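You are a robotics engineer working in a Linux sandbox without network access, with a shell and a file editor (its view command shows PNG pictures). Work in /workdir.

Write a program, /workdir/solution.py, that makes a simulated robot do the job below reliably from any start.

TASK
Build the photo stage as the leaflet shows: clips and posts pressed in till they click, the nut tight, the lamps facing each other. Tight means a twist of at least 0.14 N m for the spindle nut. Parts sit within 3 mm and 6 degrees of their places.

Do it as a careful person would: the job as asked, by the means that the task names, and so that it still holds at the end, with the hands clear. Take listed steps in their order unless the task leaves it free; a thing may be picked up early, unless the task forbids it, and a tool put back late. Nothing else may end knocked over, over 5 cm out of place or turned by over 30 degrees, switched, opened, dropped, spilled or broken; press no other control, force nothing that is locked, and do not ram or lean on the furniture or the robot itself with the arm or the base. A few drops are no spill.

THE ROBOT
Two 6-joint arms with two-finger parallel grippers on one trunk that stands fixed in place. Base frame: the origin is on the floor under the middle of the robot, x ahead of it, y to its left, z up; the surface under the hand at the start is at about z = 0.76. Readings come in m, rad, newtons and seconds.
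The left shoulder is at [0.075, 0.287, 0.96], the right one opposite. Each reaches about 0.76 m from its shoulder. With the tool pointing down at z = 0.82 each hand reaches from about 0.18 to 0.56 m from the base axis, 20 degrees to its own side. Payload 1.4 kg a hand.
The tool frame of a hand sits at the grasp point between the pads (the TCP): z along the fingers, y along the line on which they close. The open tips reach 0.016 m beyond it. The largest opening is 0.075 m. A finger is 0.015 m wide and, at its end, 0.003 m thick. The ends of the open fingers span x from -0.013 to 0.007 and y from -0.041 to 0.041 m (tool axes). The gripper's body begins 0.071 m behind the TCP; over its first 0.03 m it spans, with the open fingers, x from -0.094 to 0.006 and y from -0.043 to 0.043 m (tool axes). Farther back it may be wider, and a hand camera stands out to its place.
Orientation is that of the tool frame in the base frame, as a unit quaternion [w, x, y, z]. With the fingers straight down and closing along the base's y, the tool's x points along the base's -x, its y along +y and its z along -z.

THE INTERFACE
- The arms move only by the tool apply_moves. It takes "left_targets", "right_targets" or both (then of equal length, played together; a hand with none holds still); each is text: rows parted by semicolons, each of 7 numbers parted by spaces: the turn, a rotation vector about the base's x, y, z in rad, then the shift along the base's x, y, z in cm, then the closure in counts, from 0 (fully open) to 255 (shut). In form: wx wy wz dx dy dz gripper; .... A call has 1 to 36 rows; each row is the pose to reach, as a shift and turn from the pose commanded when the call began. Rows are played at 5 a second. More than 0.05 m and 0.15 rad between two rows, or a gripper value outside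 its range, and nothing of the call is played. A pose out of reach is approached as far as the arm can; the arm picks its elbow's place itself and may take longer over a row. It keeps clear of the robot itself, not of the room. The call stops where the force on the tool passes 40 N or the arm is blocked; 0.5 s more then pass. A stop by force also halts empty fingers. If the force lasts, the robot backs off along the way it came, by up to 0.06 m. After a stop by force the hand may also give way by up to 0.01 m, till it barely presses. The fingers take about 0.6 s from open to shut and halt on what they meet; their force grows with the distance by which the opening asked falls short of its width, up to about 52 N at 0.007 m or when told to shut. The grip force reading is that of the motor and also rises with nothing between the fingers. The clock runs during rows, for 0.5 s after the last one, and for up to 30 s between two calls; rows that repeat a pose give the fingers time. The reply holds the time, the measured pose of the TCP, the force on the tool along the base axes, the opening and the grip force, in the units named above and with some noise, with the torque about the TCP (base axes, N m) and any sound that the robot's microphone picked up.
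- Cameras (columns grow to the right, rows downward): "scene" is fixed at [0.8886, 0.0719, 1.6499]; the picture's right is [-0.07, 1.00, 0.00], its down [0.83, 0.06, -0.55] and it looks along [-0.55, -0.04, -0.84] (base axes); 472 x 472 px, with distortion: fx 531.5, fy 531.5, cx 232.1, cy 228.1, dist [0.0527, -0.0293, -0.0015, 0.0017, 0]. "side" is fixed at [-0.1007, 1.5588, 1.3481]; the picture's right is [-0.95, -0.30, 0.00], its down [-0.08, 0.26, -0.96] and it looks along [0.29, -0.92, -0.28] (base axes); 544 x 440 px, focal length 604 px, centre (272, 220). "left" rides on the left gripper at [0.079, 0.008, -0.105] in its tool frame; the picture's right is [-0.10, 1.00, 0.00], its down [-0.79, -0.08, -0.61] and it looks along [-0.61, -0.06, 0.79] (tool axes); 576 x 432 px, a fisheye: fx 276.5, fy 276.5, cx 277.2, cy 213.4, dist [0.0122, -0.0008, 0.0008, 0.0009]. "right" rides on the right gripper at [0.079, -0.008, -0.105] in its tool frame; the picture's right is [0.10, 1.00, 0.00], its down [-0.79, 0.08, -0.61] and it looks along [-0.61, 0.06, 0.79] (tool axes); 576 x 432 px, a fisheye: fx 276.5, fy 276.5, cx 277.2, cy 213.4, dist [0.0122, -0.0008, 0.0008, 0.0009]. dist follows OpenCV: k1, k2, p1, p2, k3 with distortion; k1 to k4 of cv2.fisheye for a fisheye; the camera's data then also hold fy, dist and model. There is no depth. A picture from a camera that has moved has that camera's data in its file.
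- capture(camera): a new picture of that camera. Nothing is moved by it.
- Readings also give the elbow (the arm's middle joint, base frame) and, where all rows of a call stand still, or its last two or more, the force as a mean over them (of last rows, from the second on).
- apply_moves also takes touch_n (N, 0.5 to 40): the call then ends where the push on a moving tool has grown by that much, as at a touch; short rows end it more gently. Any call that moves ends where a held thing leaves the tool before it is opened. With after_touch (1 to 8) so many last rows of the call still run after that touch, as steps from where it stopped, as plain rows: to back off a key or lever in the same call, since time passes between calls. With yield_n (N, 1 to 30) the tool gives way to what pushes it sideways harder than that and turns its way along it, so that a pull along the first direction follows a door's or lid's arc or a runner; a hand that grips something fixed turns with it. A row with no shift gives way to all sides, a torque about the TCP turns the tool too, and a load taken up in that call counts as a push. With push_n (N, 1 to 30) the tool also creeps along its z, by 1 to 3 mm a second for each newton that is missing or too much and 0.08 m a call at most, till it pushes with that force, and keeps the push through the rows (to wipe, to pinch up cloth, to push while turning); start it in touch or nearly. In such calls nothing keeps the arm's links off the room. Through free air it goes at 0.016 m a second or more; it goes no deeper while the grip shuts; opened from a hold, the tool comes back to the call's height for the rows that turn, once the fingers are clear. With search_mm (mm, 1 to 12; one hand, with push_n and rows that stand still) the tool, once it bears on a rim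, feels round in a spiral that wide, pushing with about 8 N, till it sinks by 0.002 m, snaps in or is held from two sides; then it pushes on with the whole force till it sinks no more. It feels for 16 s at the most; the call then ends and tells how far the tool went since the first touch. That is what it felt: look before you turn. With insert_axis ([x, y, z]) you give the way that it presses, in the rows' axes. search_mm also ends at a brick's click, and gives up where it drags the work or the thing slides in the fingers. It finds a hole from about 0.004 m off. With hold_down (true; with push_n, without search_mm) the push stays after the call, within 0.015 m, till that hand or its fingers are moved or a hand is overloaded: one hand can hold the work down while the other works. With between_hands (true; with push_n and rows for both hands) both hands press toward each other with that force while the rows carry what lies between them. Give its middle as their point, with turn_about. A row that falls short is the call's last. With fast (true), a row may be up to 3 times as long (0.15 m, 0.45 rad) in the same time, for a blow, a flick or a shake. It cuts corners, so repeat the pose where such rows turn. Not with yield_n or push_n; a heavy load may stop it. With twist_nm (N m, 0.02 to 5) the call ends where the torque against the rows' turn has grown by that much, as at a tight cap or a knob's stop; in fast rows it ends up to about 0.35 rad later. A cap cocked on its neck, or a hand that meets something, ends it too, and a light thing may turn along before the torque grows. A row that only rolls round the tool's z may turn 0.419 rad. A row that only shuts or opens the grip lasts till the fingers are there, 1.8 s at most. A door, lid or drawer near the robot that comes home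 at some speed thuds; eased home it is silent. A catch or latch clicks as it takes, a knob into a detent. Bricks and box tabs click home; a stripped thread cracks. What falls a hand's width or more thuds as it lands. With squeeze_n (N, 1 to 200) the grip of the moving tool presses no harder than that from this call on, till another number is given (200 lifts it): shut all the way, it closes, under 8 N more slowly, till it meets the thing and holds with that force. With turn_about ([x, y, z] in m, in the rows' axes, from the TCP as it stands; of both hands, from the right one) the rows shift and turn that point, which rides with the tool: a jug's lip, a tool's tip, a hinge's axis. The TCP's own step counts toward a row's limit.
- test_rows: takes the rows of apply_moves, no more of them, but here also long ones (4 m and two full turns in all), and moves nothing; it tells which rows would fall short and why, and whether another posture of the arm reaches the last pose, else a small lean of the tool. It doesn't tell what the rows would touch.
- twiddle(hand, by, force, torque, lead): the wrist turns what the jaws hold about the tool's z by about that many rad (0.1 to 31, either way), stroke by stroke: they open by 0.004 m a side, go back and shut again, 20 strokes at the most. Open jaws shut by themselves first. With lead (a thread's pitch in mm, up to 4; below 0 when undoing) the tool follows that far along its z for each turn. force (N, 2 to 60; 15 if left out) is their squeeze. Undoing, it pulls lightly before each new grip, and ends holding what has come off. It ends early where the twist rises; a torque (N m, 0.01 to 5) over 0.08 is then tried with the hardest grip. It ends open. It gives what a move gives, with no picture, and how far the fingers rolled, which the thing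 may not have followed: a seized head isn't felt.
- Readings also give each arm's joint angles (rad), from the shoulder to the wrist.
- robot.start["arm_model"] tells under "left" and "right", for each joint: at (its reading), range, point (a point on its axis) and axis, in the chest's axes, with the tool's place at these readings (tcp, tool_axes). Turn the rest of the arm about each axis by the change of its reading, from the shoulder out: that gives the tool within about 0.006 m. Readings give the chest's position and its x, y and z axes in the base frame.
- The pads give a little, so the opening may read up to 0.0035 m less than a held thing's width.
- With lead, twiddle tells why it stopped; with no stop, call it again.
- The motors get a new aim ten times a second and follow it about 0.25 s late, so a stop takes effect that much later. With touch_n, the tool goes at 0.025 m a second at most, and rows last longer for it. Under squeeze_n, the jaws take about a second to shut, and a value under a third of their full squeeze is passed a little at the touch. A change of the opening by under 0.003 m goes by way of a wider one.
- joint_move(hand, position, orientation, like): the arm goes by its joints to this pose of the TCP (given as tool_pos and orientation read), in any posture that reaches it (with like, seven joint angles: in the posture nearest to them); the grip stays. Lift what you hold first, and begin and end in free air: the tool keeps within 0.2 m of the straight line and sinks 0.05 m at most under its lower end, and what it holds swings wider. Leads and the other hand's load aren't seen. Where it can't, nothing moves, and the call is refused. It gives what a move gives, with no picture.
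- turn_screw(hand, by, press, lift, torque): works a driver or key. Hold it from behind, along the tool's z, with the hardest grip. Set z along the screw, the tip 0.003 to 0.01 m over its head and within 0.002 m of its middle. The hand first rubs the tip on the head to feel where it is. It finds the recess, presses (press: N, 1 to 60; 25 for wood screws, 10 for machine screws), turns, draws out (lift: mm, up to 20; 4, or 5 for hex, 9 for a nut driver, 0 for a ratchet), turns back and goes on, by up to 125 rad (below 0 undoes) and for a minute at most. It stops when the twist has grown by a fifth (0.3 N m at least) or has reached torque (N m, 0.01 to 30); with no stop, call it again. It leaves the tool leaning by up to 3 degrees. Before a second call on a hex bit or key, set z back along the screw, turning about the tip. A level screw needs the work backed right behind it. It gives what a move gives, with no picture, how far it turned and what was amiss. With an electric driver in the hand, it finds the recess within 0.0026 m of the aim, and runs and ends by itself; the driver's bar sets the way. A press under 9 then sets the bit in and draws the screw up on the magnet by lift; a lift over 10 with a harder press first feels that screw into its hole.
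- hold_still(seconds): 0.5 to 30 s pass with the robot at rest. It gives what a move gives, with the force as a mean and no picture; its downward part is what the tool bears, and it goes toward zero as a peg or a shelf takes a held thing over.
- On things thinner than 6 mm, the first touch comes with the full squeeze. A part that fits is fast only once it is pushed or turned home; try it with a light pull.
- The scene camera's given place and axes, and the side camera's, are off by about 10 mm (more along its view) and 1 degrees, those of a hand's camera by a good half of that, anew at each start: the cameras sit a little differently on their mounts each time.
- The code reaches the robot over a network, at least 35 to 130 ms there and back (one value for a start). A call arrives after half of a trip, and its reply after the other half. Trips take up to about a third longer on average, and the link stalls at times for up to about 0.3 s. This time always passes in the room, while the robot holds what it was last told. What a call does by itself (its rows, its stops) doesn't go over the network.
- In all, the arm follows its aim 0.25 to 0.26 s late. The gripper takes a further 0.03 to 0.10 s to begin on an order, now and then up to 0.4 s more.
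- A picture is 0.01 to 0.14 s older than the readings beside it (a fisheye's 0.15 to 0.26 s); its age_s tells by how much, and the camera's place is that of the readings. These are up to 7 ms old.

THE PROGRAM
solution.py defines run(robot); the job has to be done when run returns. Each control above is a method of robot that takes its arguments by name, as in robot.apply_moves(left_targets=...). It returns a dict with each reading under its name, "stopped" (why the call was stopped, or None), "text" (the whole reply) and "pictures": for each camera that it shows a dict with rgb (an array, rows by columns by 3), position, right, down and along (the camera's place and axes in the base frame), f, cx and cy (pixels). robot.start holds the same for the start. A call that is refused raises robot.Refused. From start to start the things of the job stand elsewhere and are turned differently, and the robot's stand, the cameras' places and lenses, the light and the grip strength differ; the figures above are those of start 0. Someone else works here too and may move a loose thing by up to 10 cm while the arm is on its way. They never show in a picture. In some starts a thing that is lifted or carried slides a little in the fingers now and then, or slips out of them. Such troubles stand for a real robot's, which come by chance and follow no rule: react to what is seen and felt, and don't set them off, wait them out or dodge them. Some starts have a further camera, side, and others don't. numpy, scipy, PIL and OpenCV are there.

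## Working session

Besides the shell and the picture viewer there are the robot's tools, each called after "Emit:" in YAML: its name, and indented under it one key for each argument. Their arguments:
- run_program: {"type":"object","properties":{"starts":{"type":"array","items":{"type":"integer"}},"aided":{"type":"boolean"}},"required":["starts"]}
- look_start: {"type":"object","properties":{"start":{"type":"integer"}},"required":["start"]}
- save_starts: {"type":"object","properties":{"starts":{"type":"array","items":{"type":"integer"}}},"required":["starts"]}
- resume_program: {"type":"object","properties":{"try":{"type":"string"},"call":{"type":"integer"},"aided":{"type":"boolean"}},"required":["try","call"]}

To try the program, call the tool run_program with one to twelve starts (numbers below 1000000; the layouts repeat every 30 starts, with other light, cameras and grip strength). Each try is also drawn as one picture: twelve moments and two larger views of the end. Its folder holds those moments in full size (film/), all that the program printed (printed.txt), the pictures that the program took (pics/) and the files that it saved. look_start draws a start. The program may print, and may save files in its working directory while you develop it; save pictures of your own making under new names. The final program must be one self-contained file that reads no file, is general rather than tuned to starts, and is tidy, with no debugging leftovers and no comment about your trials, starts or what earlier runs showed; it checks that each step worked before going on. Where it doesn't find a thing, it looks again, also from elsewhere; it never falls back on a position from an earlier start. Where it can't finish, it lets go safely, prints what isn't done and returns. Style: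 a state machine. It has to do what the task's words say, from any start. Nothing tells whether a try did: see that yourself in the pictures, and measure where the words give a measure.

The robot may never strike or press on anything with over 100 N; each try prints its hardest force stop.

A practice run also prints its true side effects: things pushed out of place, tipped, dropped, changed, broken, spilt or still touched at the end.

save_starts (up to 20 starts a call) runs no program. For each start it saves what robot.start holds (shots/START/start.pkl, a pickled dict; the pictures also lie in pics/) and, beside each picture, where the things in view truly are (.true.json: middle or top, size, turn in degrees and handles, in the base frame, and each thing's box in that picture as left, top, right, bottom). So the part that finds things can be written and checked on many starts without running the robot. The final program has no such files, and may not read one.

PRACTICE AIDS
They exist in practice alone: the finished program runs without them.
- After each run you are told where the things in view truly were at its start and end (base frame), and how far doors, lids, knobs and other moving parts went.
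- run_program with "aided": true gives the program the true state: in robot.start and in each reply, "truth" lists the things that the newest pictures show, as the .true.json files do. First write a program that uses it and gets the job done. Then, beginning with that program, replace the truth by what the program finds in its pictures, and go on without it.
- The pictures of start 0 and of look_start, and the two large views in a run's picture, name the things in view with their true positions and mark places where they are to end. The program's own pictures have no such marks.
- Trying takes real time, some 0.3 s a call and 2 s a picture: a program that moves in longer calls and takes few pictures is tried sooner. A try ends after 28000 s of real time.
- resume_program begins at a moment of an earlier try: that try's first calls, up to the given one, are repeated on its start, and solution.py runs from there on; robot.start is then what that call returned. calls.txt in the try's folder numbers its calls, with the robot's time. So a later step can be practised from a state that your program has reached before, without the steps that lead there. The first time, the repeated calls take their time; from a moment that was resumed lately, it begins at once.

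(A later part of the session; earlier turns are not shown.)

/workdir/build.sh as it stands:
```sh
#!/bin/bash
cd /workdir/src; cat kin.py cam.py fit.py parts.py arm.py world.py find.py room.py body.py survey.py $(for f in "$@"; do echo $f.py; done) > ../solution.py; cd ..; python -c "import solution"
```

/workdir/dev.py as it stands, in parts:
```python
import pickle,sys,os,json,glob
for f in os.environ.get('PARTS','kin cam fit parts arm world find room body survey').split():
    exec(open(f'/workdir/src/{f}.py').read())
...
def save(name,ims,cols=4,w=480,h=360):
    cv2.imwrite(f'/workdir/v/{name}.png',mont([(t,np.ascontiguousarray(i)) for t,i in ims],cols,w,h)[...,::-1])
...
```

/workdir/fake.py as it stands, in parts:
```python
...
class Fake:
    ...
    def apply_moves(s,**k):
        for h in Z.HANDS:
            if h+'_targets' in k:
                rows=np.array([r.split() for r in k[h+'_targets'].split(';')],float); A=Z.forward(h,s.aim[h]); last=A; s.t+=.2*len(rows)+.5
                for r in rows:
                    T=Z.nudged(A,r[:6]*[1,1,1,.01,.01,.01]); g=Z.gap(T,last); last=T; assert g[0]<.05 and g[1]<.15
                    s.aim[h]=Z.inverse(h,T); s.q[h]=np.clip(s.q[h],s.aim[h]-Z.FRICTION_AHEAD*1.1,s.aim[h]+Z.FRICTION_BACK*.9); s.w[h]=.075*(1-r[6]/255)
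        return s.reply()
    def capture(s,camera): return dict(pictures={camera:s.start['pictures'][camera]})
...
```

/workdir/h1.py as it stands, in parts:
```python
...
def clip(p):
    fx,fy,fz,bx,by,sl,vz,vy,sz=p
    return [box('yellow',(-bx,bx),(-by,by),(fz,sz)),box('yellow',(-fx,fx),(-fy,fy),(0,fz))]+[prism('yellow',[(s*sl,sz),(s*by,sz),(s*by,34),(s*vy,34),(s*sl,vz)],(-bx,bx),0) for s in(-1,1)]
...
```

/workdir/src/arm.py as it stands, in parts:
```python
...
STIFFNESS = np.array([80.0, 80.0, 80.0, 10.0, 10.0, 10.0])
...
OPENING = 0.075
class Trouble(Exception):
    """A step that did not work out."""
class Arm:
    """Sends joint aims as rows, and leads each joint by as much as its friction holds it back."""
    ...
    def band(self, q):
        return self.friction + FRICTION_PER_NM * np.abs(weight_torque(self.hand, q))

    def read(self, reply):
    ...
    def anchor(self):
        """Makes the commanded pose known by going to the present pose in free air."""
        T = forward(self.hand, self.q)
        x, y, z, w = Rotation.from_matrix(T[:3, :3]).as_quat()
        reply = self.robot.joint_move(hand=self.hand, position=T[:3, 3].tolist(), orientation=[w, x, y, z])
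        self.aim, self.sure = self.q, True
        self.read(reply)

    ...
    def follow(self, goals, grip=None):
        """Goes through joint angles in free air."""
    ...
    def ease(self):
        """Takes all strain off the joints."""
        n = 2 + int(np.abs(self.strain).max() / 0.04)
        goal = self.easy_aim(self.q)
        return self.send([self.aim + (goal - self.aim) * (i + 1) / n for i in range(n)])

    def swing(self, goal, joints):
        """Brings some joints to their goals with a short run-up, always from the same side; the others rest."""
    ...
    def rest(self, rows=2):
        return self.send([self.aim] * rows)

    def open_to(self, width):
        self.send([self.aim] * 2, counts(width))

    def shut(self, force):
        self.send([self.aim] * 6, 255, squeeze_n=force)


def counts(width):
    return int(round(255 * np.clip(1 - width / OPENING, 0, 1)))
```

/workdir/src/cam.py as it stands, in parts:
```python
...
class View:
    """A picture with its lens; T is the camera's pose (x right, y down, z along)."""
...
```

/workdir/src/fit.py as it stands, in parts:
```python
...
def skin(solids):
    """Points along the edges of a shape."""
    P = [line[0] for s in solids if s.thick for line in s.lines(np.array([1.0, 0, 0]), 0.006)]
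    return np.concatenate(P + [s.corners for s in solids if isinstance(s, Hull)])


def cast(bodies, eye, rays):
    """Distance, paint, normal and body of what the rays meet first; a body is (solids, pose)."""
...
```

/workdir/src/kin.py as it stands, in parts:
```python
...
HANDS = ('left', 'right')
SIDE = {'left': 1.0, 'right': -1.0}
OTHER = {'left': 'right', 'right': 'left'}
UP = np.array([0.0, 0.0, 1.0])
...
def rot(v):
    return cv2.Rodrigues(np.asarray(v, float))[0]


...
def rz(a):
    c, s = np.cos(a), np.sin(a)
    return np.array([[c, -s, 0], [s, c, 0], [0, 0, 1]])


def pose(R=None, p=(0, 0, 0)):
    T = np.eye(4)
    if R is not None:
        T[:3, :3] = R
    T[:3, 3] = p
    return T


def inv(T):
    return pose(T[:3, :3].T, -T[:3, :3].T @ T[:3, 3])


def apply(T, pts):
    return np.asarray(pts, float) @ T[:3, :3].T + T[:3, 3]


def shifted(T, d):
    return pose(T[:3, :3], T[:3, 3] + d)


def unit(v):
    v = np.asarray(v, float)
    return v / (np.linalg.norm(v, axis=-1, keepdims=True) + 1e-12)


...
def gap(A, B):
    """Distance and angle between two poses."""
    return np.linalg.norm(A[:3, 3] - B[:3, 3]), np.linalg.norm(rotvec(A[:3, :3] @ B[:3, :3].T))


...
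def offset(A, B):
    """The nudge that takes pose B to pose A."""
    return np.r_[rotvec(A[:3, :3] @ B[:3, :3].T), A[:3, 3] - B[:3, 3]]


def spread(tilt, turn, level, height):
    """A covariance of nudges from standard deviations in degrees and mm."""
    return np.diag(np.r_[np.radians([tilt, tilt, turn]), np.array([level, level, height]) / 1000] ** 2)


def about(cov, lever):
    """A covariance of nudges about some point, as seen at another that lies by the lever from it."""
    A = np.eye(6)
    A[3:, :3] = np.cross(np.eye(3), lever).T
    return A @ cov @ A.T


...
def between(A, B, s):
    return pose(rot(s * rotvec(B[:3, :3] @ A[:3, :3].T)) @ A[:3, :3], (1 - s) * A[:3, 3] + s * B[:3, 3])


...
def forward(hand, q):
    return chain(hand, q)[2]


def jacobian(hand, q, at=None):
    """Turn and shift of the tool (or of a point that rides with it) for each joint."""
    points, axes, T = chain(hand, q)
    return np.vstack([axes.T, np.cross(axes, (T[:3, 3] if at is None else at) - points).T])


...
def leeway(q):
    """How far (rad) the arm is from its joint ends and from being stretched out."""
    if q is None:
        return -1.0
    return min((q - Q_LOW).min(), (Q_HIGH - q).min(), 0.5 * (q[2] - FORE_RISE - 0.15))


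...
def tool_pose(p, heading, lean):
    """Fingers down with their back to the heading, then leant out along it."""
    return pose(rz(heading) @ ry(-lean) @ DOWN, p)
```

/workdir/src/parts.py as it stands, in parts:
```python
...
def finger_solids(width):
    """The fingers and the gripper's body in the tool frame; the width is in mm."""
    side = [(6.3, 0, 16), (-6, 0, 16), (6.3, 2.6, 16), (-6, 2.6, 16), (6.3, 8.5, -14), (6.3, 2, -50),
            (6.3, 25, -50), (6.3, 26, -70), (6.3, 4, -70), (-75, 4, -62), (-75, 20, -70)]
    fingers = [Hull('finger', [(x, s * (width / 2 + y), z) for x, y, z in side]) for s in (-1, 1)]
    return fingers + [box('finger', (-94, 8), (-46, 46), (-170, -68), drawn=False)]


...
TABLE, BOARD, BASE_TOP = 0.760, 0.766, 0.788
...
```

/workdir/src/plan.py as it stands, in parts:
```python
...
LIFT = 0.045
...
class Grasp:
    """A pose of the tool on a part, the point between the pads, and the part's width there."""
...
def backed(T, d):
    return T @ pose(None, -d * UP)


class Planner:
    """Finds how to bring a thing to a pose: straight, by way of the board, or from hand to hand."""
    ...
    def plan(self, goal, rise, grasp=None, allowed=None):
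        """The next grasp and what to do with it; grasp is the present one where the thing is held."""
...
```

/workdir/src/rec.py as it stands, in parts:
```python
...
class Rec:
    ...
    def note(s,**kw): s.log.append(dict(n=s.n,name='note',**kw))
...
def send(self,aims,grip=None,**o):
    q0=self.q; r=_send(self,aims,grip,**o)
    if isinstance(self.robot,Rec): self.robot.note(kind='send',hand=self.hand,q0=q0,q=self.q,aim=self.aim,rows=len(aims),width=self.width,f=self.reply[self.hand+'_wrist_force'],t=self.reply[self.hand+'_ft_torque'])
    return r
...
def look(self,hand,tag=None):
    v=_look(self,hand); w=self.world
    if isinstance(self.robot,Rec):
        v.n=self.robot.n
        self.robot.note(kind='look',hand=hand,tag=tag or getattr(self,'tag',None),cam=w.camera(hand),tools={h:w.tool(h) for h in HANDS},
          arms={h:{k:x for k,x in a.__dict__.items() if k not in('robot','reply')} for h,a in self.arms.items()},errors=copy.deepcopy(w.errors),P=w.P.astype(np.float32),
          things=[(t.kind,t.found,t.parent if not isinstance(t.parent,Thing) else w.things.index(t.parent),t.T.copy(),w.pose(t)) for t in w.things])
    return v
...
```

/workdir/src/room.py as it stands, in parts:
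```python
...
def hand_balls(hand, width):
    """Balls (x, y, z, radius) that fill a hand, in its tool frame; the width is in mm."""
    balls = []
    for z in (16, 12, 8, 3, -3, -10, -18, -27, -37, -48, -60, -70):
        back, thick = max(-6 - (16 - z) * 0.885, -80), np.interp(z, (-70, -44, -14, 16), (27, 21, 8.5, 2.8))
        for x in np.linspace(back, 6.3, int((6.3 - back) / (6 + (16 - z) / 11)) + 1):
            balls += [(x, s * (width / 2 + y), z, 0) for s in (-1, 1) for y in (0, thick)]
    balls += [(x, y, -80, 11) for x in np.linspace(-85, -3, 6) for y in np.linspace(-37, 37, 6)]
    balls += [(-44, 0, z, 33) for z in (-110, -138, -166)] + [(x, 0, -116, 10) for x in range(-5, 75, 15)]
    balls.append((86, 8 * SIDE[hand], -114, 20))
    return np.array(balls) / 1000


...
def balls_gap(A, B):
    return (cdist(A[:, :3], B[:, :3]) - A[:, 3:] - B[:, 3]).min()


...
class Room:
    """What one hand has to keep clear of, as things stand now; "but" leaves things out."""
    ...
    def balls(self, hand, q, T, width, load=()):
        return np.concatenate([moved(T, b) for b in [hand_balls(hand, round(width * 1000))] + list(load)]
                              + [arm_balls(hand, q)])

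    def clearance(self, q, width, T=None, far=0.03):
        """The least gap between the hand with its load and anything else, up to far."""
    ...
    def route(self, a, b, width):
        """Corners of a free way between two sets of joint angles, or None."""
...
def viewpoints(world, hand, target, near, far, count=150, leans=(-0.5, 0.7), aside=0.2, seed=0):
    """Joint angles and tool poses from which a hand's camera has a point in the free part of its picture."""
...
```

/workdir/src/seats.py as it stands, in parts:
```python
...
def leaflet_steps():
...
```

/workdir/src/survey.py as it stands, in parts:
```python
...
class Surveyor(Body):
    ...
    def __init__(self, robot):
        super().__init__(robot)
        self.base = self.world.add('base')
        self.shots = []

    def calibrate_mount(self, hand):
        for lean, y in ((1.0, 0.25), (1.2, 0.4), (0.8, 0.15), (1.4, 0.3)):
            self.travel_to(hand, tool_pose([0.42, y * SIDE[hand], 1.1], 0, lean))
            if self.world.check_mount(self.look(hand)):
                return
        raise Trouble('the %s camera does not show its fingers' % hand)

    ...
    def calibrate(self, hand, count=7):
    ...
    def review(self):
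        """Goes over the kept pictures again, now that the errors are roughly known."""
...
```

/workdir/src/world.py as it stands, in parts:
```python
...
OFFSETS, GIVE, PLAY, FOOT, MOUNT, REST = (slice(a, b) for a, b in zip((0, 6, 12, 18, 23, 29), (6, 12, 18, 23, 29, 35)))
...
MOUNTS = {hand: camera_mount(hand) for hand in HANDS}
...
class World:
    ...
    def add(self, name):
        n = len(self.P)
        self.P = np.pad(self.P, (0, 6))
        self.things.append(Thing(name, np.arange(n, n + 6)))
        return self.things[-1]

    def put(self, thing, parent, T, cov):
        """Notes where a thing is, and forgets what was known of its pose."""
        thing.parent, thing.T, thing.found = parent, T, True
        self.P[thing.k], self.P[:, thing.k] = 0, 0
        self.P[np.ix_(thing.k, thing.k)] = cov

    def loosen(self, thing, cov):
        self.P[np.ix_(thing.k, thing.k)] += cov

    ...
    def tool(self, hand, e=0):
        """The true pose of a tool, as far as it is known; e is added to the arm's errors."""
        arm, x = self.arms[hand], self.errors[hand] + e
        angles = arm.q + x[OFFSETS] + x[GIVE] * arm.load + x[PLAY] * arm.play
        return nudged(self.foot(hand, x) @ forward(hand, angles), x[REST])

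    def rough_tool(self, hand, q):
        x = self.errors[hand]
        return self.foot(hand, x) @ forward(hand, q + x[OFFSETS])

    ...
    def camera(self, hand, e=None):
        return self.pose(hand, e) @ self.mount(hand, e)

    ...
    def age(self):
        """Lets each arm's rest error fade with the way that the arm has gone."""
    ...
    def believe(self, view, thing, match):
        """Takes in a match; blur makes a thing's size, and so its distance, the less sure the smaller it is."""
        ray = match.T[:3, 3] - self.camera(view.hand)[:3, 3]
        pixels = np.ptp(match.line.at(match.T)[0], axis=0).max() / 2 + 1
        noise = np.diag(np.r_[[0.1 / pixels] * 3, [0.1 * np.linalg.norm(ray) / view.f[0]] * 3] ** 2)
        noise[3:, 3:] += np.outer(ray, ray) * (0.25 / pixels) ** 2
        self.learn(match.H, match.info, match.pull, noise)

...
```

```bash
cd /workdir; sed -i 's/-114, 20))/-114, 22))/' src/room.py; export OMP_NUM_THREADS=1 OPENBLAS_NUM_THREADS=1; (timeout 570 python p1.py "range(0,30,2)" > /tmp/a.txt 2>&1 & timeout 570 python p1.py "range(1,30,2)" > /tmp/b.txt 2>&1; wait); sort -n /tmp/a.txt /tmp/b.txt
```

```text
0 ring:L20>20 plat:L2>2 nut:L2>2 plin:L4>4 post:R38>38 post:R4>4 clip:R32_L20>20 clip:R44>44 lamp:R44>44 lamp:R10>10 oran:R56>56 blue:R20>20 back:L56>56 28s
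1 ring:L10>10 plat:L2>2 nut:L8>8 plin:L2>2 post:L32>32 post:R26>26 clip:R26_L14>14 clip:R50>50 lamp:L2>2 lamp:L20>20 oran:L38>38 blue:R38>38 back:L56>56 30s
2 ring:L2>2 plat:L2>2 nut:L2>2 plin:L2>2 post:L32>32 post:R2>2 clip:R26_L8>8 clip:R32>32 lamp:L8>8 lamp:R8>8 oran:L44>44 blue:R20>20 back:L32>32 29s
3 ring:L26>26 plat:L10>10 nut:L10>10 plin:R10>10 post:R26>26 post:R4>4 clip: FAIL clip:R26>26 lamp:R2_L2>2 lamp:R2>2 oran:R38>38 blue:R14>14 back:L56>56 27s
4 ring:L26>26 plat:L20>20 nut:L20>20 plin:R20>20 post:R16>16 post:R4>4 clip:R38(1.5)>38 clip:R38_R32>32 lamp:R22>22 lamp:R4>4 oran:R26>26 blue:R20>20 back:L44>44 23s
5 ring:L2>2 plat:L2>2 nut:L2>2 plin:L2>2 post:R26>26 post:R2>2 clip: FAIL clip:R26>26 lamp:L4>4 lamp:R2>2 oran:R50>50 blue:R14>14 back:L38>38 23s
6 ring:L2>2 plat:L2>2 nut:L2>2 plin:L2>2 post:L32>32 post:R2>2 clip:L38>38 clip:R32>32 lamp:L4>4 lamp:R8>8 oran:L44>44 blue:R20>20 back:L32>32 23s
7 ring:L14>14 plat:L2>2 nut:L2>2 plin:R2>2 post:R16>16 post:R2>2 clip:R32>32 clip:R20>20 lamp:L2>2 lamp:R16>16 oran:R32>32 blue:R8>8 back:L44>44 21s
8 ring:L4>4 plat:L2>2 nut:L2>2 plin:L2>2 post:L32>32 post:R26>26 clip:R44_L14>14 clip: FAIL lamp:L2>2 lamp:L2>2 oran:L26>26 blue:L14>14 back:L50>50 24s
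9 ring:L2>2 plat:L2>2 nut:L2>2 plin:L2>2 post:L26>26 post:R4>4 clip:L50(1.7)~R_L2>2 clip:L32>32 lamp:L2>2 lamp:R14>14 oran:L32>32 blue:R26>26 back:L32>32 37s
10 ring:L2>2 plat:L2>2 nut:L2>2 plin:L2>2 post:L26>26 post:R4>4 clip:L32>32 clip:L32>32 lamp:L8>8 lamp:R14>14 oran:L32>32 blue:R26>26 back:L32>32 15s
11 ring:L2>2 plat:L2>2 nut:L2>2 plin:L2>2 post:L38>38 post:R10>10 clip:R38_L20>20 clip:R32_L26>26 lamp:L2>2 lamp:R2_L20>20 oran:L56>56 blue:R26>26 back:L56>56 25s
12 ring:L10>10 plat:L2>2 nut:L2>2 plin:R26>26 post:R38>38 post:R4>4 clip:R26_L20>20 clip:R32>32 lamp:L2>2 lamp:R10>10 oran:R56>56 blue:R20>20 back:L56>56 16s
13 ring:L2>2 plat:L2>2 nut:L2>2 plin:L2>2 post:R20>20 post:R2>2 clip:R32>32 clip:R44_L14>14 lamp:R38>38 lamp:R34>34 oran:R38>38 blue:R8>8 back:L20>20 17s
14 ring:L2>2 plat:L2>2 nut:L2>2 plin:L2>2 post:R26>26 post:R2>2 clip:R50>50 clip:R26>26 lamp:L2>2 lamp:R2>2 oran:R50>50 blue:R14>14 back:L38>38 13s
15 ring:L14>14 plat:L2>2 nut:L2>2 plin:L2>2 post:L32>32 post:R2>2 clip:R20_R32~L>46 clip:R32>32 lamp:L2>2 lamp:R8>8 oran:L44>44 blue:R20>20 back:L32>32 35s
16 ring:L20>20 plat:L2>2 nut:L2>2 plin:L2>2 post:L32>32 post:R26>26 clip:L26>26 clip:R50_L20>20 lamp:L2>2 lamp:L2>2 oran:L26>26 blue:L14>14 back:L50>50 13s
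17 ring:L26>26 plat:L2>2 nut:L2>2 plin:R32>32 post:L38>38 post:R10>10 clip:R32_L20>20 clip:R38>38 lamp:L2>2 lamp:L14>14 oran:L56>56 blue:R26>26 back:L56>56 15s
18 ring:L20>20 plat:L2>2 nut:L2>2 plin:L4>4 post:R38>38 post:R4>4 clip:R38~L>38 clip:R26_R50_R32>32 lamp:L8>8 lamp:R8>8 oran:R56>56 blue:R20>20 back:L56>56 31s
19 ring:L2>2 plat:L2>2 nut:L8>8 plin:R10>10 post:R26>26 post:R2>2 clip:R44>44 clip:R26>26 lamp:L10>10 lamp:R2>2 oran:R50>50 blue:R14>14 back:L38>38 13s
20 ring:L4>4 plat:L2>2 nut:L2>2 plin:L2>2 post:L10>10 post:L20>20 clip:L32>32 clip:L38>38 lamp:L2>2 lamp:L8>8 oran:L14>14 blue:L8>8 back:L26>26 13s
21 ring:L10>10 plat:L2>2 nut:L2>2 plin:L2>2 post:L32>32 post:R26>26 clip:R32_L14>14 clip:R32_L20>20 lamp:L8>8 lamp:L8>8 oran:L38>38 blue:R38>38 back:L56>56 18s
22 ring:L10>10 plat:L10>10 nut:L20>20 plin:L32>32 post:R44>44 post:R26>26 clip: FAIL clip:R32_L38>38 lamp:L14>14 lamp:R16>16 oran:R62>62 blue:R26>26 back:L44~R>80 14s
23 ring:L14>14 plat:L2>2 nut:L2>2 plin:R26>26 post:L32>32 post:R2>2 clip:L32>32 clip:L38>38 lamp: FAIL lamp:R8>8 oran:L44>44 blue:R20>20 back:L32>32 16s
24 ring: FAIL plat:L32>32 nut:R32>32 plin:L32>32 post:L38>38 post:R2>2 clip:R50>50 clip:R26>26 lamp:L46>46 lamp:L2_R14>14 oran:R26~L>86 blue:R20>20 back:L74~R>50 15s
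25 ring:L14>14 plat:L2>2 nut:L4>4 plin:L26>26 post:L10>10 post:L20>20 clip:L26>26 clip:L26>26 lamp:L2>2 lamp:L2>2 oran:L14>14 blue:L8>8 back:L26>26 14s
26 ring:L16>16 plat:L2>2 nut:L2>2 plin:L2>2 post:L32>32 post:R26>26 clip: FAIL clip:R44>44 lamp:L2>2 lamp:L8>8 oran:L38>38 blue:R38>38 back:L56>56 15s
27 ring:L2>2 plat:L2>2 nut:L2>2 plin:L2>2 post:R26>26 post:R2>2 clip:R4(2.0)~L_L8>8 clip:R26>26 lamp: FAIL lamp:R8>8 oran:R50>50 blue:R14>14 back:L38>38 28s
28 ring:L2>2 plat:L2>2 nut:L2>2 plin:L2>2 post:L26>26 post:R4>4 clip:L38>38 clip:L38>38 lamp:L2>2 lamp:R14>14 oran:L32>32 blue:R26>26 back:L32>32 16s
29 ring:L4>4 plat:L2>2 nut:L2>2 plin:L2>2 post:L32>32 post:R26>26 clip:L44>44 clip:R50>50 lamp:L20>20 lamp:R20>20 oran:L38>38 blue:R38>38 back:L56>56 12s
```

```bash
cd /workdir; cat > src/body.py <<'E'


# ---------------------------------------------------------------- moving and looking

def park_pose(hand):
    return tool_pose([0.28, 0.47 * SIDE[hand], 1.05], 0.6 * SIDE[hand], 0.4)


class Body:
    """The robot with what it knows: free moves, exact moves and pictures."""

    def __init__(self, robot):
        self.robot = robot
        self.arms = {hand: Arm(robot, hand) for hand in HANDS}
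        self.world = World(self.arms)

    def joints_for(self, hand, T):
        q = self.world.joints_for(hand, T)
        if leeway(q) < -0.04:
            raise Trouble('out of reach of the %s hand' % hand)
        return q

    def travel(self, hand, q, width=None, but=(), polite=True):
        """Goes to joint angles by a free way, opening to a width; politely, the other hand first makes room."""
        arm, grip = self.arms[hand], None if width is None else counts(width)
        width = max(arm.width, width or 0)
        if polite:
            self.make_room(hand, [q])
        for _ in range(4):
            if not arm.sure:
                arm.anchor()
            way = Room(self.world, hand, but).route(arm.q, q, width)
            if way is None and polite:
                self.park(OTHER[hand])
                way = Room(self.world, hand, but).route(arm.q, q, width)
            if way is None:
                raise Trouble('no free way for the %s hand' % hand)
            goals = []
            for a, b in zip(way, way[1:]):
                sweep = np.abs((b - a) * [0.5, 0.5, 0.45, 0.25, 0.2, 0.2]).max()
                n = int(sweep / 0.026) + 2
                goals += [a + (b - a) * (0.5 - 0.5 * np.cos(np.pi * (i + 1) / n)) for i in range(n)]
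            done = arm.follow(goals, grip)
            self.world.age()
            if done:
                return
        raise Trouble('the %s hand was stopped on its way' % hand)

    def travel_to(self, hand, T, width=None, but=(), polite=True):
        self.travel(hand, self.joints_for(hand, T), width, but, polite)

    def park(self, hand):
        if gap(self.world.tool(hand), park_pose(hand))[0] > 0.05:
            self.travel_to(hand, park_pose(hand), polite=False)

    def make_room(self, hand, postures):
        """Parks the other hand if it is near any of these postures."""
        room = Room(self.world, hand)
        if any(balls_gap(room.balls(hand, q, self.world.rough_tool(hand, q), OPENING, room.load), room.other) < 0.04
               for q in postures):
            self.park(OTHER[hand])

    def glide(self, hand, T, step=0.012):
        """Moves a tool along a straight line."""
        arm = self.arms[hand]
        if not arm.sure:
            arm.anchor()
        start = self.world.tool(hand)
        far, turn = gap(start, T)
        n = int(max(far / step, turn / 0.06)) + 2
        done = arm.follow([self.joints_for(hand, between(start, T, 0.5 - 0.5 * np.cos(np.pi * (i + 1) / n)))
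                           for i in range(n)])
        self.world.age()
        return done

    def lift(self, hand, height):
        """Raises a tool straight up, by less where the arm is too short."""
        T = self.world.tool(hand)
        for h in np.arange(height, 0.004, -0.005):
            if leeway(self.world.joints_for(hand, shifted(T, h * UP))) > -0.02:
                return self.glide(hand, shifted(T, h * UP), 0.009)
        return False

    def miss(self, hand, T, point):
        """The nudge that would take a tool to the pose T, about a point that rides with it."""
        return offset(T @ pose(None, point), self.world.tool(hand) @ pose(None, point))

    def slopes(self, hand, point):
        q = self.arms[hand].q + self.world.errors[hand][OFFSETS]
        return jacobian(hand, q, apply(forward(hand, q), point))

    def line_up(self, hand, T, point, within, turn_matters=True):
        """Sets the other joints so that a dip of the shoulder brings the tool to T; gives the miss that is left."""
        arm = self.arms[hand]
        weights = 1 / np.array([0.025, 0.025, 0.012 if turn_matters else 0.2, within, within, within])
        arm.ease()
        for attempt in range(10):
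            e, J = self.miss(hand, T, point), self.slopes(hand, point)
            left = e - J[:, 1] * e[5] / J[5, 1]
            size = np.linalg.norm(left * weights)
            if size < 1.1 + 0.06 * attempt or attempt == 9:
                break
            best = None
            for joints in itertools.product((0, 1), (1,), (0, 1), (0, 1), (0, 1), (0, 1)):
                k = np.flatnonzero(joints)
                A = (J * weights[:, None])[:, k]
                dq = np.zeros(6)
                dq[k] = np.linalg.lstsq(A, e * weights, rcond=None)[0]
                cost = np.linalg.norm(A @ dq[k] - e * weights) + np.dot(joints, [0.7, 0, 1.0, 0.25, 0.15, 0.1])
                if sum(joints) > 1 and (best is None or cost < best[0]):
                    best = cost, dq, np.array(joints, bool) & (np.arange(6) != 1)
            _, dq, joints = best
            sinks = -(J[5] * joints) @ dq
            if sinks > 0.002 and -e[5] - sinks < 0.009:
                arm.dip(sinks / J[5, 1], 0.01)
            if not arm.swing(arm.q + dq, joints):
                raise Trouble('the %s hand was stopped' % hand)
        self.world.age()
        return np.linalg.norm(left[3:])

    def dip(self, hand, depth, point=(0, 0, 0)):
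        """Lowers a point on the shoulder's arc (or raises it, for a depth below zero)."""
        lever = -self.slopes(hand, point)[5, 1]
        return self.arms[hand].dip(depth / lever, 0.003 / lever)

    def push(self, hand, point, force, travel=0.0, wiggle=0.0, rows=5):
        """Presses a point down with a force and along some way, while the wrist may wiggle it."""
        arm, J, T = self.arms[hand], self.slopes(hand, point), self.world.tool(hand)
        ends = [self.world.joints_for(hand, shifted(T, -d * UP)) for d in (0, max(travel, 0.001))]
        way = np.zeros(6) if ends[0] is None or ends[1] is None else (ends[1] - ends[0]) / max(travel, 0.001)
        ahead, back = arm.band(arm.q)
        goal = arm.q + np.where(way > 0, ahead, -back) * np.minimum(np.abs(way), 1) - J[5] * force / STIFFNESS
        aims = []
        for i in range(1, rows + 1):
            phase, fade = i * np.pi / 3, min(1, i / 2, (rows - i) / 3)
            shake = wiggle * fade * np.array([0, 0, 0, 0.02 * np.cos(phase), 0.016 * np.sin(phase), 0.016 * np.cos(phase / 2)])
            aims.append(arm.aim + (goal - arm.aim) * min(1, i / 3) + way * travel * min(1, i / (rows - 1)) + shake)
        return arm.send(aims)

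    def look(self, hand):
        arm = self.arms[hand]
        for _ in range(4):
            before = arm.q
            arm.rest(1)
            if np.abs(arm.q - before).max() < 0.0025:
                break
        self.world.age()
        view = View(self.robot.capture(camera=hand)['pictures'][hand])
        view.hand = hand
        return view
E
cat > src/skills.py <<'E'


# ---------------------------------------------------------------- handling parts

GRIP_FORCE = 40
SLIDE = np.diag(np.r_[np.radians([0.7, 4, 0.7]), 0.003, 0.0003, 0.003] ** 2)


class Lost(Trouble):
    """A part is not where it was thought to be."""


class Handler(Surveyor):
    """Takes parts, passes them on, puts them down and fits them into their seats."""

    def __init__(self, robot):
        super().__init__(robot)
        self.grasp = None

    def observe(self, view, thing, least=0.5):
        """Takes in a thing from a picture, if it shows there near where it is thought to be."""
        match = self.world.match(view, thing)
        if match.quality < least or match.count < 20:
            return False
        self.world.believe(view, thing, match)
        return True

    def holding(self, hand):
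        return self.grasp.width - 0.005 < self.arms[hand].width < self.grasp.width + 0.004 and self.arms[hand].width > 0.001

    def check_hold(self, thing):
        hand = thing.parent
        if not self.holding(hand):
            self.world.put(thing, None, self.world.pose(thing), spread(30, 30, 50, 50))
            thing.found = False
            self.arms[hand].open_to(OPENING)
            raise Lost('the %s is not in the %s hand' % (thing.name, hand))

    def close_on(self, thing, hand, grasp):
        """Shuts the fingers, which square the part up and centre it, and notes it as held."""
        world = self.world
        T = inv(world.tool(hand)) @ world.pose(thing)
        self.arms[hand].shut(GRIP_FORCE)
        self.grasp = grasp
        if not self.holding(hand):
            return False
        R = rot(np.cross(T[:3, :3] @ grasp.T[:3, 1], [0, 1, 0])) @ T[:3, :3]
        T = pose(R, apply(T, grasp.point) * [1, 0, 1] - R @ grasp.point)
        cov = np.diag(np.r_[np.radians([1, 2, 1]), 0.0012, 0.0004, 0.0012] ** 2)
        world.put(thing, hand, T, about(cov, -R @ grasp.point))
        return True

    def present_grasp(self, thing):
        return Grasp(inv(thing.T), self.grasp.point, self.grasp.width, flat=self.grasp.flat)

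    def reach(self, hand, T, within=0.0018):
        for _ in range(4):
            self.glide(hand, T, 0.008)
            if np.linalg.norm(self.miss(hand, T, (0, 0, 0.008))[3:]) < within:
                break

    def touch_down(self, hand, T):
        """Lowers a hand to T, where it or its load is to meet what lies under it."""
        for beyond in (0.002, 0.005):
            self.glide(hand, shifted(T, -beyond * UP), 0.006)
            if self.miss(hand, T, (0, 0, 0.012))[5] > -0.0008:
                break

    def take(self, thing, option):
        """Picks a part up; tells whether it was where it was thought to be."""
        world, hand, grasp, arm = self.world, option.hand, option.grasp, self.arms[option.hand]
        turn = inv(world.pose(thing)) @ option.pose
        grasp = Grasp(turn @ grasp.T, apply(turn, grasp.point), grasp.width, flat=grasp.flat)
        planned = world.pose(thing) @ grasp.T
        self.make_room(hand, [self.joints_for(hand, planned)])
        self.travel_to(hand, shifted(planned, LIFT * UP), OPENING)
        self.inspect(self.look(hand), thing)
        T = world.pose(thing) @ grasp.T
        if thing.kind.round:
            T = self.nearest_turn(world.pose(thing), grasp.T, planned) @ grasp.T
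        if gap(T, planned)[0] > 0.006 or gap(T, planned)[1] > 0.1:
            return False
        arm.open_to(grasp.opening)
        self.reach(hand, shifted(T, 0.006 * UP) if grasp.flat else T)
        if grasp.flat:
            self.touch_down(hand, T)
        if not self.close_on(thing, hand, grasp):
            arm.open_to(grasp.opening + 0.004)
            self.lift(hand, LIFT)
            world.loosen(thing, spread(3, 15, 8, 1))
            raise Trouble('the fingers did not close on the %s' % thing.name)
        self.lift(hand, LIFT)
        self.check_hold(thing)
        return True

    @staticmethod
    def nearest_turn(P, G, T):
        """The pose P of a round part, turned about its axis so that the grasp G is nearest to the tool pose T."""
        M = (inv(P) @ T @ inv(G))[:3, :3]
        return P @ pose(rz(np.arctan2(M[1, 0] - M[0, 1], M[0, 0] + M[1, 1])))

    def look_at_load(self, thing, view):
        """Takes in a held part, which may have slid in the fingers."""
        self.check_hold(thing)
        self.world.loosen(thing, about(SLIDE, -thing.T[:3, :3] @ self.grasp.point))
        if not self.observe(view, thing):
            self.world.loosen(thing, about(9 * SLIDE, -thing.T[:3, :3] @ self.grasp.point))
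            self.observe(view, thing, 0.6)

    def let_go(self, thing, parent, T, cov, rise=LIFT):
        hand = thing.parent
        self.arms[hand].ease()
        self.arms[hand].open_to(self.grasp.opening)
        self.world.put(thing, parent, T, cov)
        self.lift(hand, rise)

    def put_down(self, thing, P):
        world, hand = self.world, thing.parent
        self.make_room(hand, [self.joints_for(hand, P @ inv(thing.T))])
        self.travel_to(hand, shifted(P, 0.025 * UP) @ inv(thing.T))
        self.look_at_load(thing, self.look(hand))
        self.reach(hand, shifted(P, 0.007 * UP) @ inv(thing.T), 0.003)
        self.touch_down(hand, P @ inv(thing.T))
        self.let_go(thing, None, pose(P[:3, :3], np.r_[world.pose(thing)[:2, 3], P[2, 3]]), spread(0.5, 3, 2, 0.5))

    def hand_over(self, thing, option):
        world, giver, taker, grasp = self.world, thing.parent, option.hand, option.grasp
        self.travel_to(giver, option.pose @ inv(thing.T))
        self.look_at_load(thing, self.look(giver))
        for distance in (0.045, 0.018):
            T = backed(world.pose(thing) @ grasp.T, distance)
            if distance > 0.03:
                self.travel_to(taker, T, grasp.opening, polite=False)
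            else:
                self.reach(taker, T)
            if not self.observe(self.look(taker), thing, 0.4) and distance < 0.03:
                self.glide(taker, backed(T, 0.04))
                raise Trouble('the %s hand does not see the %s' % (taker, thing.name))
        T, given = world.pose(thing) @ grasp.T, self.grasp
        self.reach(taker, T, 0.0015)
        if not self.close_on(thing, taker, grasp):
            self.grasp = given
            self.arms[taker].open_to(grasp.opening)
            self.glide(taker, backed(T, 0.05))
            raise Trouble('the %s hand did not get the %s' % (taker, thing.name))
        self.arms[giver].open_to(given.opening)
        self.glide(giver, backed(world.tool(giver), 0.04))
        self.check_hold(thing)

    def watch(self, hand, point, thing):
        """Brings a camera to see a point under a held part from another side than the holder's camera does."""
        world, holder = self.world, OTHER[hand]
        room, own = Room(world, hand), unit(world.camera(holder)[:3, 3] - point)
        marks = np.concatenate([apply(world.pose(thing), thing.kind.skin[::len(thing.kind.skin) // 20 + 1]),
                                point + np.random.default_rng(0).normal(0, 0.004, (12, 3)) * [1, 1, 0]])
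        hiding = [(finger_solids(round(self.arms[holder].width * 1000)), world.tool(holder))]
        hiding += [(t.solids, world.pose(t)) for t in world.things if t.found and t is not thing]
        views = []
        for q, T in viewpoints(world, hand, point + 0.01 * UP, 0.14, 0.32, 900, (-0.3, 1.1), 0.5):
            eye = (T @ MOUNTS[hand])[:3, 3]
            way, far = unit(eye - point), np.linalg.norm(eye - point)
            views.append((6 * far + abs(way @ own) + way[2] + 0.1 * np.abs(q - self.arms[hand].q).sum(), q, eye))
        best = None
        for cost, q, eye in sorted(views, key=lambda view: view[0])[:150]:
            if best and cost > best[0]:
                break
            rays, far = unit(marks - eye), np.linalg.norm(marks - eye, axis=1)
            hidden = cast(hiding, eye, rays)[0] < far - 0.012
            along = np.clip(rays @ (room.other[:, :3] - eye).T, 0, far[:, None])
            aside = np.linalg.norm(eye + along[..., None] * rays[:, None] - room.other[:, :3], axis=-1)
            cost += 3 * np.mean(hidden | (aside < room.other[:, 3]).any(1))
            if (not best or cost < best[0]) and room.clearance(q, OPENING, far=0.04) > 0.035:
                best = cost, q
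        if best:
            self.travel(hand, best[1], OPENING, polite=False)
        return best is not None

    def insert(self, thing, host, seat, step, others=()):
        """Lines a held part up with its seat by two cameras, and lowers it until it has entered."""
        world, hand = self.world, thing.parent

        def tool_at(height):
            return world.pose(host) @ shifted(seat, height * UP) @ inv(thing.T)

        def hover():
            q = self.joints_for(hand, tool_at(step.entry))
            q[1] += step.hover / jacobian(hand, q)[5, 1]
            return q

        def sight(hands):
            for h in hands:
                view = self.look(h)
                if h == hand:
                    self.look_at_load(thing, view)
                else:
                    self.observe(view, thing)
                self.sight_stage(view, [host] + list(others))

        self.make_room(hand, [hover(), self.joints_for(hand, tool_at(0))])
        self.travel_to(hand, shifted(world.rough_tool(hand, hover()), 0.008 * UP))
        self.arms[hand].ease()
        sight([hand])
        self.travel(hand, hover(), but=world.things, polite=False)
        watched = self.watch(OTHER[hand], (world.pose(host) @ seat)[:3, 3] + step.entry * UP, thing)
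        self.line_up(hand, tool_at(step.entry), thing.T[:3, 3], 0.001, not thing.kind.round)
        rng = np.random.default_rng(0)
        for attempt in range(8):
            if attempt % 2 == 0:
                sight([hand, OTHER[hand]] if watched else [hand])
            aside = rng.normal(0, 0.0001 * attempt, 3) * [1, 1, 0]
            self.line_up(hand, shifted(tool_at(step.entry), aside), thing.T[:3, 3], 0.0004, not thing.kind.round)
            self.dip(hand, self.height(thing, host, seat) - step.entry + 0.005, thing.T[:3, 3])
            for force, wiggle in ((2, 1.5), (4, 3)):
                if self.height(thing, host, seat) > step.entry - 0.004:
                    self.push(hand, thing.T[:3, 3], force, 0.003, wiggle, 12)
            self.check_hold(thing)
            if self.height(thing, host, seat) < step.entry - 0.004 or step.fix == 'screw':
                return watched
            self.arms[hand].ease()
            self.dip(hand, -0.012, thing.T[:3, 3])
        raise Trouble('the %s does not enter its seat' % step.title)

    def height(self, thing, host, seat):
        """How far a part is above its seat."""
        return (inv(self.world.pose(host) @ seat) @ self.world.pose(thing))[2, 3]

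    def slide_home(self, thing, host, seat, step):
        hand, stuck = thing.parent, 0
        while stuck < 3:
            before = self.height(thing, host, seat)
            self.push(hand, thing.T[:3, 3], 2 + 2 * stuck, np.clip(before + 0.002, 0.002, 0.012), 1.5 * stuck, 6 + 3 * stuck)
            after = self.height(thing, host, seat)
            if after < 0.0015 and before - after < 0.002:
                return True
            stuck += before - after < 0.0015
        return False

    def press_home(self, thing):
        """Presses a held part harder and harder until it clicks."""
        hand = thing.parent
        arm = self.arms[hand]
        for force in (8, 12, 16, 20, 24, 28):
            if 'click' in arm.heard:
                break
            self.push(hand, thing.T[:3, 3], force, 0.001, 1.0, 7)
        return 'click' in arm.heard
E
python - <<'E'
s=open('/workdir/src/survey.py').read()
s=s.replace("""        self.base = self.world.add('base')
""","""        self.base, self.board = self.world.add('base'), self.world.add('board')
""")
open('/workdir/src/survey.py','w').write(s)
E
cat > src/e5.py <<'E'
KIND={'bearing ring':'ring','white platter':'platter','spindle nut':'nut','red plinth':'plinth','lamp post':'post','yellow card clip':'clip','lamp head':'lamp','orange filter':'orange','blue filter':'blue','green backdrop':'backdrop'}
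def trace(cls,name,after=None):
    f=getattr(cls,name)
    def g(self,*a,**k):
        r=f(self,*a,**k)
        if isinstance(self.robot,Rec):
            th=getattr(self,'cur',None); x=None
            if th: x=offset(self.world.pose(th[0]),self.world.pose(th[1])@th[2])
            self.robot.note(kind='do',what=name,args=[v if isinstance(v,(int,float,str,np.ndarray)) else getattr(v,'name',None) for v in a],result=r if isinstance(r,(bool,float,np.bool_,type(None))) else None,off=x,tag=getattr(self,'tag',None))
        return r
    setattr(cls,name,g)
_match=World.match
def match(self,view,thing,*a,**k):
    before=self.pose(thing); m=_match(self,view,thing,*a,**k); r=self.arms['left'].robot
    if isinstance(r,Rec): r.note(kind='match',view=getattr(view,'n',None),hand=view.hand,thing=thing.name,idx=self.things.index(thing),quality=m.quality,count=m.count,T=m.T,before=before,cam=self.camera(view.hand),info=m.info)
    return m
World.match=match
class X(Handler):
    def inspect(self,view,thing):
        self.world.loosen(thing,spread(.3,3,2,.3))
        if not self.observe(view,thing): print('not seen',thing.name)
    def sight_stage(self,view,things):
        for t in [self.base]+[t for t in things if t is not self.base]: self.observe(view,t)
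for n in 'line_up dip push glide travel close_on let_go observe watch slide_home press_home'.split(): trace(X,n)
def work(robot):
    S=X(robot); w=S.world
    for h in HANDS: S.arms[h].anchor()
    for h in HANDS: S.tag='mount'; S.calibrate_mount(h)
    S.park('right')
    for h in HANDS:
        S.tag='cal'; S.calibrate(h); S.park(h)
    T={}
    for e in [robot.start]+[l['reply'] for l in robot.log if 'reply' in l]:
        for t in e.get('truth') or []: T[(t['name'],tuple(np.round(t['centre'],2)))]=t
    b=[t for t in T.values() if t['name']=='stage base'][0]
    S.review()
    TB=pose(rz(np.radians(b['yaw']+90)),b['centre'][:2]+[BASE_TOP]); G=w.pose(S.base)@inv(TB)
    robot.note(kind='G',G=G)
    w.put(S.board,None,G@TB@pose(None,[-.06,0,-.022]),spread(.1,.3,1,.3))
    for t in T.values():
        if t['name'] in KIND:
            n=KIND[t['name']]; k=min(t['tilt'],10)
            w.put(w.add(n),None,G@pose(rz(np.radians(t['yaw']+{'orange':90,'blue':90}.get(n,0))),t['centre'][:2]+[t['foot_top_z'][0]+.004*(k>4)]),spread(.3+k,2,1.5,.5+k*.2))
    steps=leaflet_steps()
    which={(442,100):(0,1,2,3),(442,0):(0,1,2),(442,150):(5,9,11,4,8),(492,50):(7,6,12),(442,50):(7,6,12,4,8),(492,150):(5,9,11,2)}[tuple(int(round(v*1000)) for v in b['centre'][:2])]
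    for st in [steps[i] for i in which]:
        host=st.host.thing if st.host else S.base; goal=w.pose(host)@st.seat; S.tag=st.title
        th=st.thing=min([t for t in w.things if t.name==st.name and t.parent is None],key=lambda t:np.linalg.norm(t.T[:3,3]-goal[:3,3])); S.cur=None
        allowed=(lambda o:o.grasp.T[2,2]<-.99 and o.hand=='left') if st.name=='nut' else None
        try:
            for i in range(8):
                p=Planner(w,th,S.board).plan(w.pose(host)@st.seat,st.entry+st.hover+.01,S.present_grasp(th) if th.parent else None,allowed)
                if not th.parent:
                    print(st.title,'take',p.take.hand,round(np.degrees(np.arccos(-p.take.grasp.T[2,2]))),p.way,S.take(th,p.take),S.arms[p.take.hand].width); continue
                if p.way=='board': S.put_down(th,p.then.pose); continue
                if p.way=='air': S.hand_over(th,p.then); continue
                seat=inv(w.pose(host))@p.then.pose; h=th.parent; a=S.arms[h]; S.cur=(th,host,seat); a.heard=''
                others=[t for t in w.things if t.parent is S.base and t.name in {'nut':['platter'],'plinth':['platter'],'platter':['ring'],'backdrop':['clip']}.get(st.name,[])]
                watched=S.insert(th,host,seat,st,others); n0=robot.n
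                if st.name=='nut':
                    S.push(h,th.T[:3,3],4,.002,1,8); a.ease(); print('nut on',robot.n,S.height(th,host,seat)); S.look(OTHER[h]); z0=w.tool(h)[2,3]
                    for k in range(12):
                        r=robot.twiddle(hand=h,by=6.3,lead=1.25,torque=.2); a.sure=False; a.read(r); print(k,round(w.tool(h)[2,3]-z0,4),r['text'][-260:] if k<2 or r['stopped'] else '')
                        if k%2==0: S.look(OTHER[h])
                        if r['stopped']: break
                    robot.apply_moves(**{h+'_targets':'0 0 0 0 0 0 100;0 0 0 0 0 0 100;0 0 0 0 0 1 100;0 0 0 0 0 3 100'}); a.grip=100; a.read(robot.hold_still(seconds=.5)); w.put(th,host,st.seat,spread(.5,1,.3,3))
                else:
                    home=S.slide_home(th,host,seat,st); click=st.fix=='click' and S.press_home(th); a.ease()
                    print(' in',n0,home,click,round(S.height(th,host,seat),4))
                    S.let_go(th,host,st.seat if th.kind.round else seat,spread(1,2,1,1.5))
                for hh in HANDS: S.observe(S.look(hh),th)
                print(' off',(offset(th.T,st.seat if th.kind.round else seat)*1000).round(1))
                w.put(th,host,th.T if st.name=='lamp' else st.seat,spread(.4,.5,.2,.3)); break
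        except Trouble as e:
            print(st.title,'trouble',e)
            if th.parent in HANDS: return
def run(robot):
    robot=Rec(robot)
    try: work(robot)
    except Exception: traceback.print_exc(file=__import__('sys').stdout)
    robot.save()
E
sed -i 's/(t.kind,t.found/(t.name,t.found/' src/rec.py
sed -i 's/body.py survey.py/plan.py seats.py body.py survey.py skills.py/' build.sh; sed -i 's/room body survey/room plan seats body survey skills/' dev.py; ./build.sh rec e5
```

```text
(no output)
```

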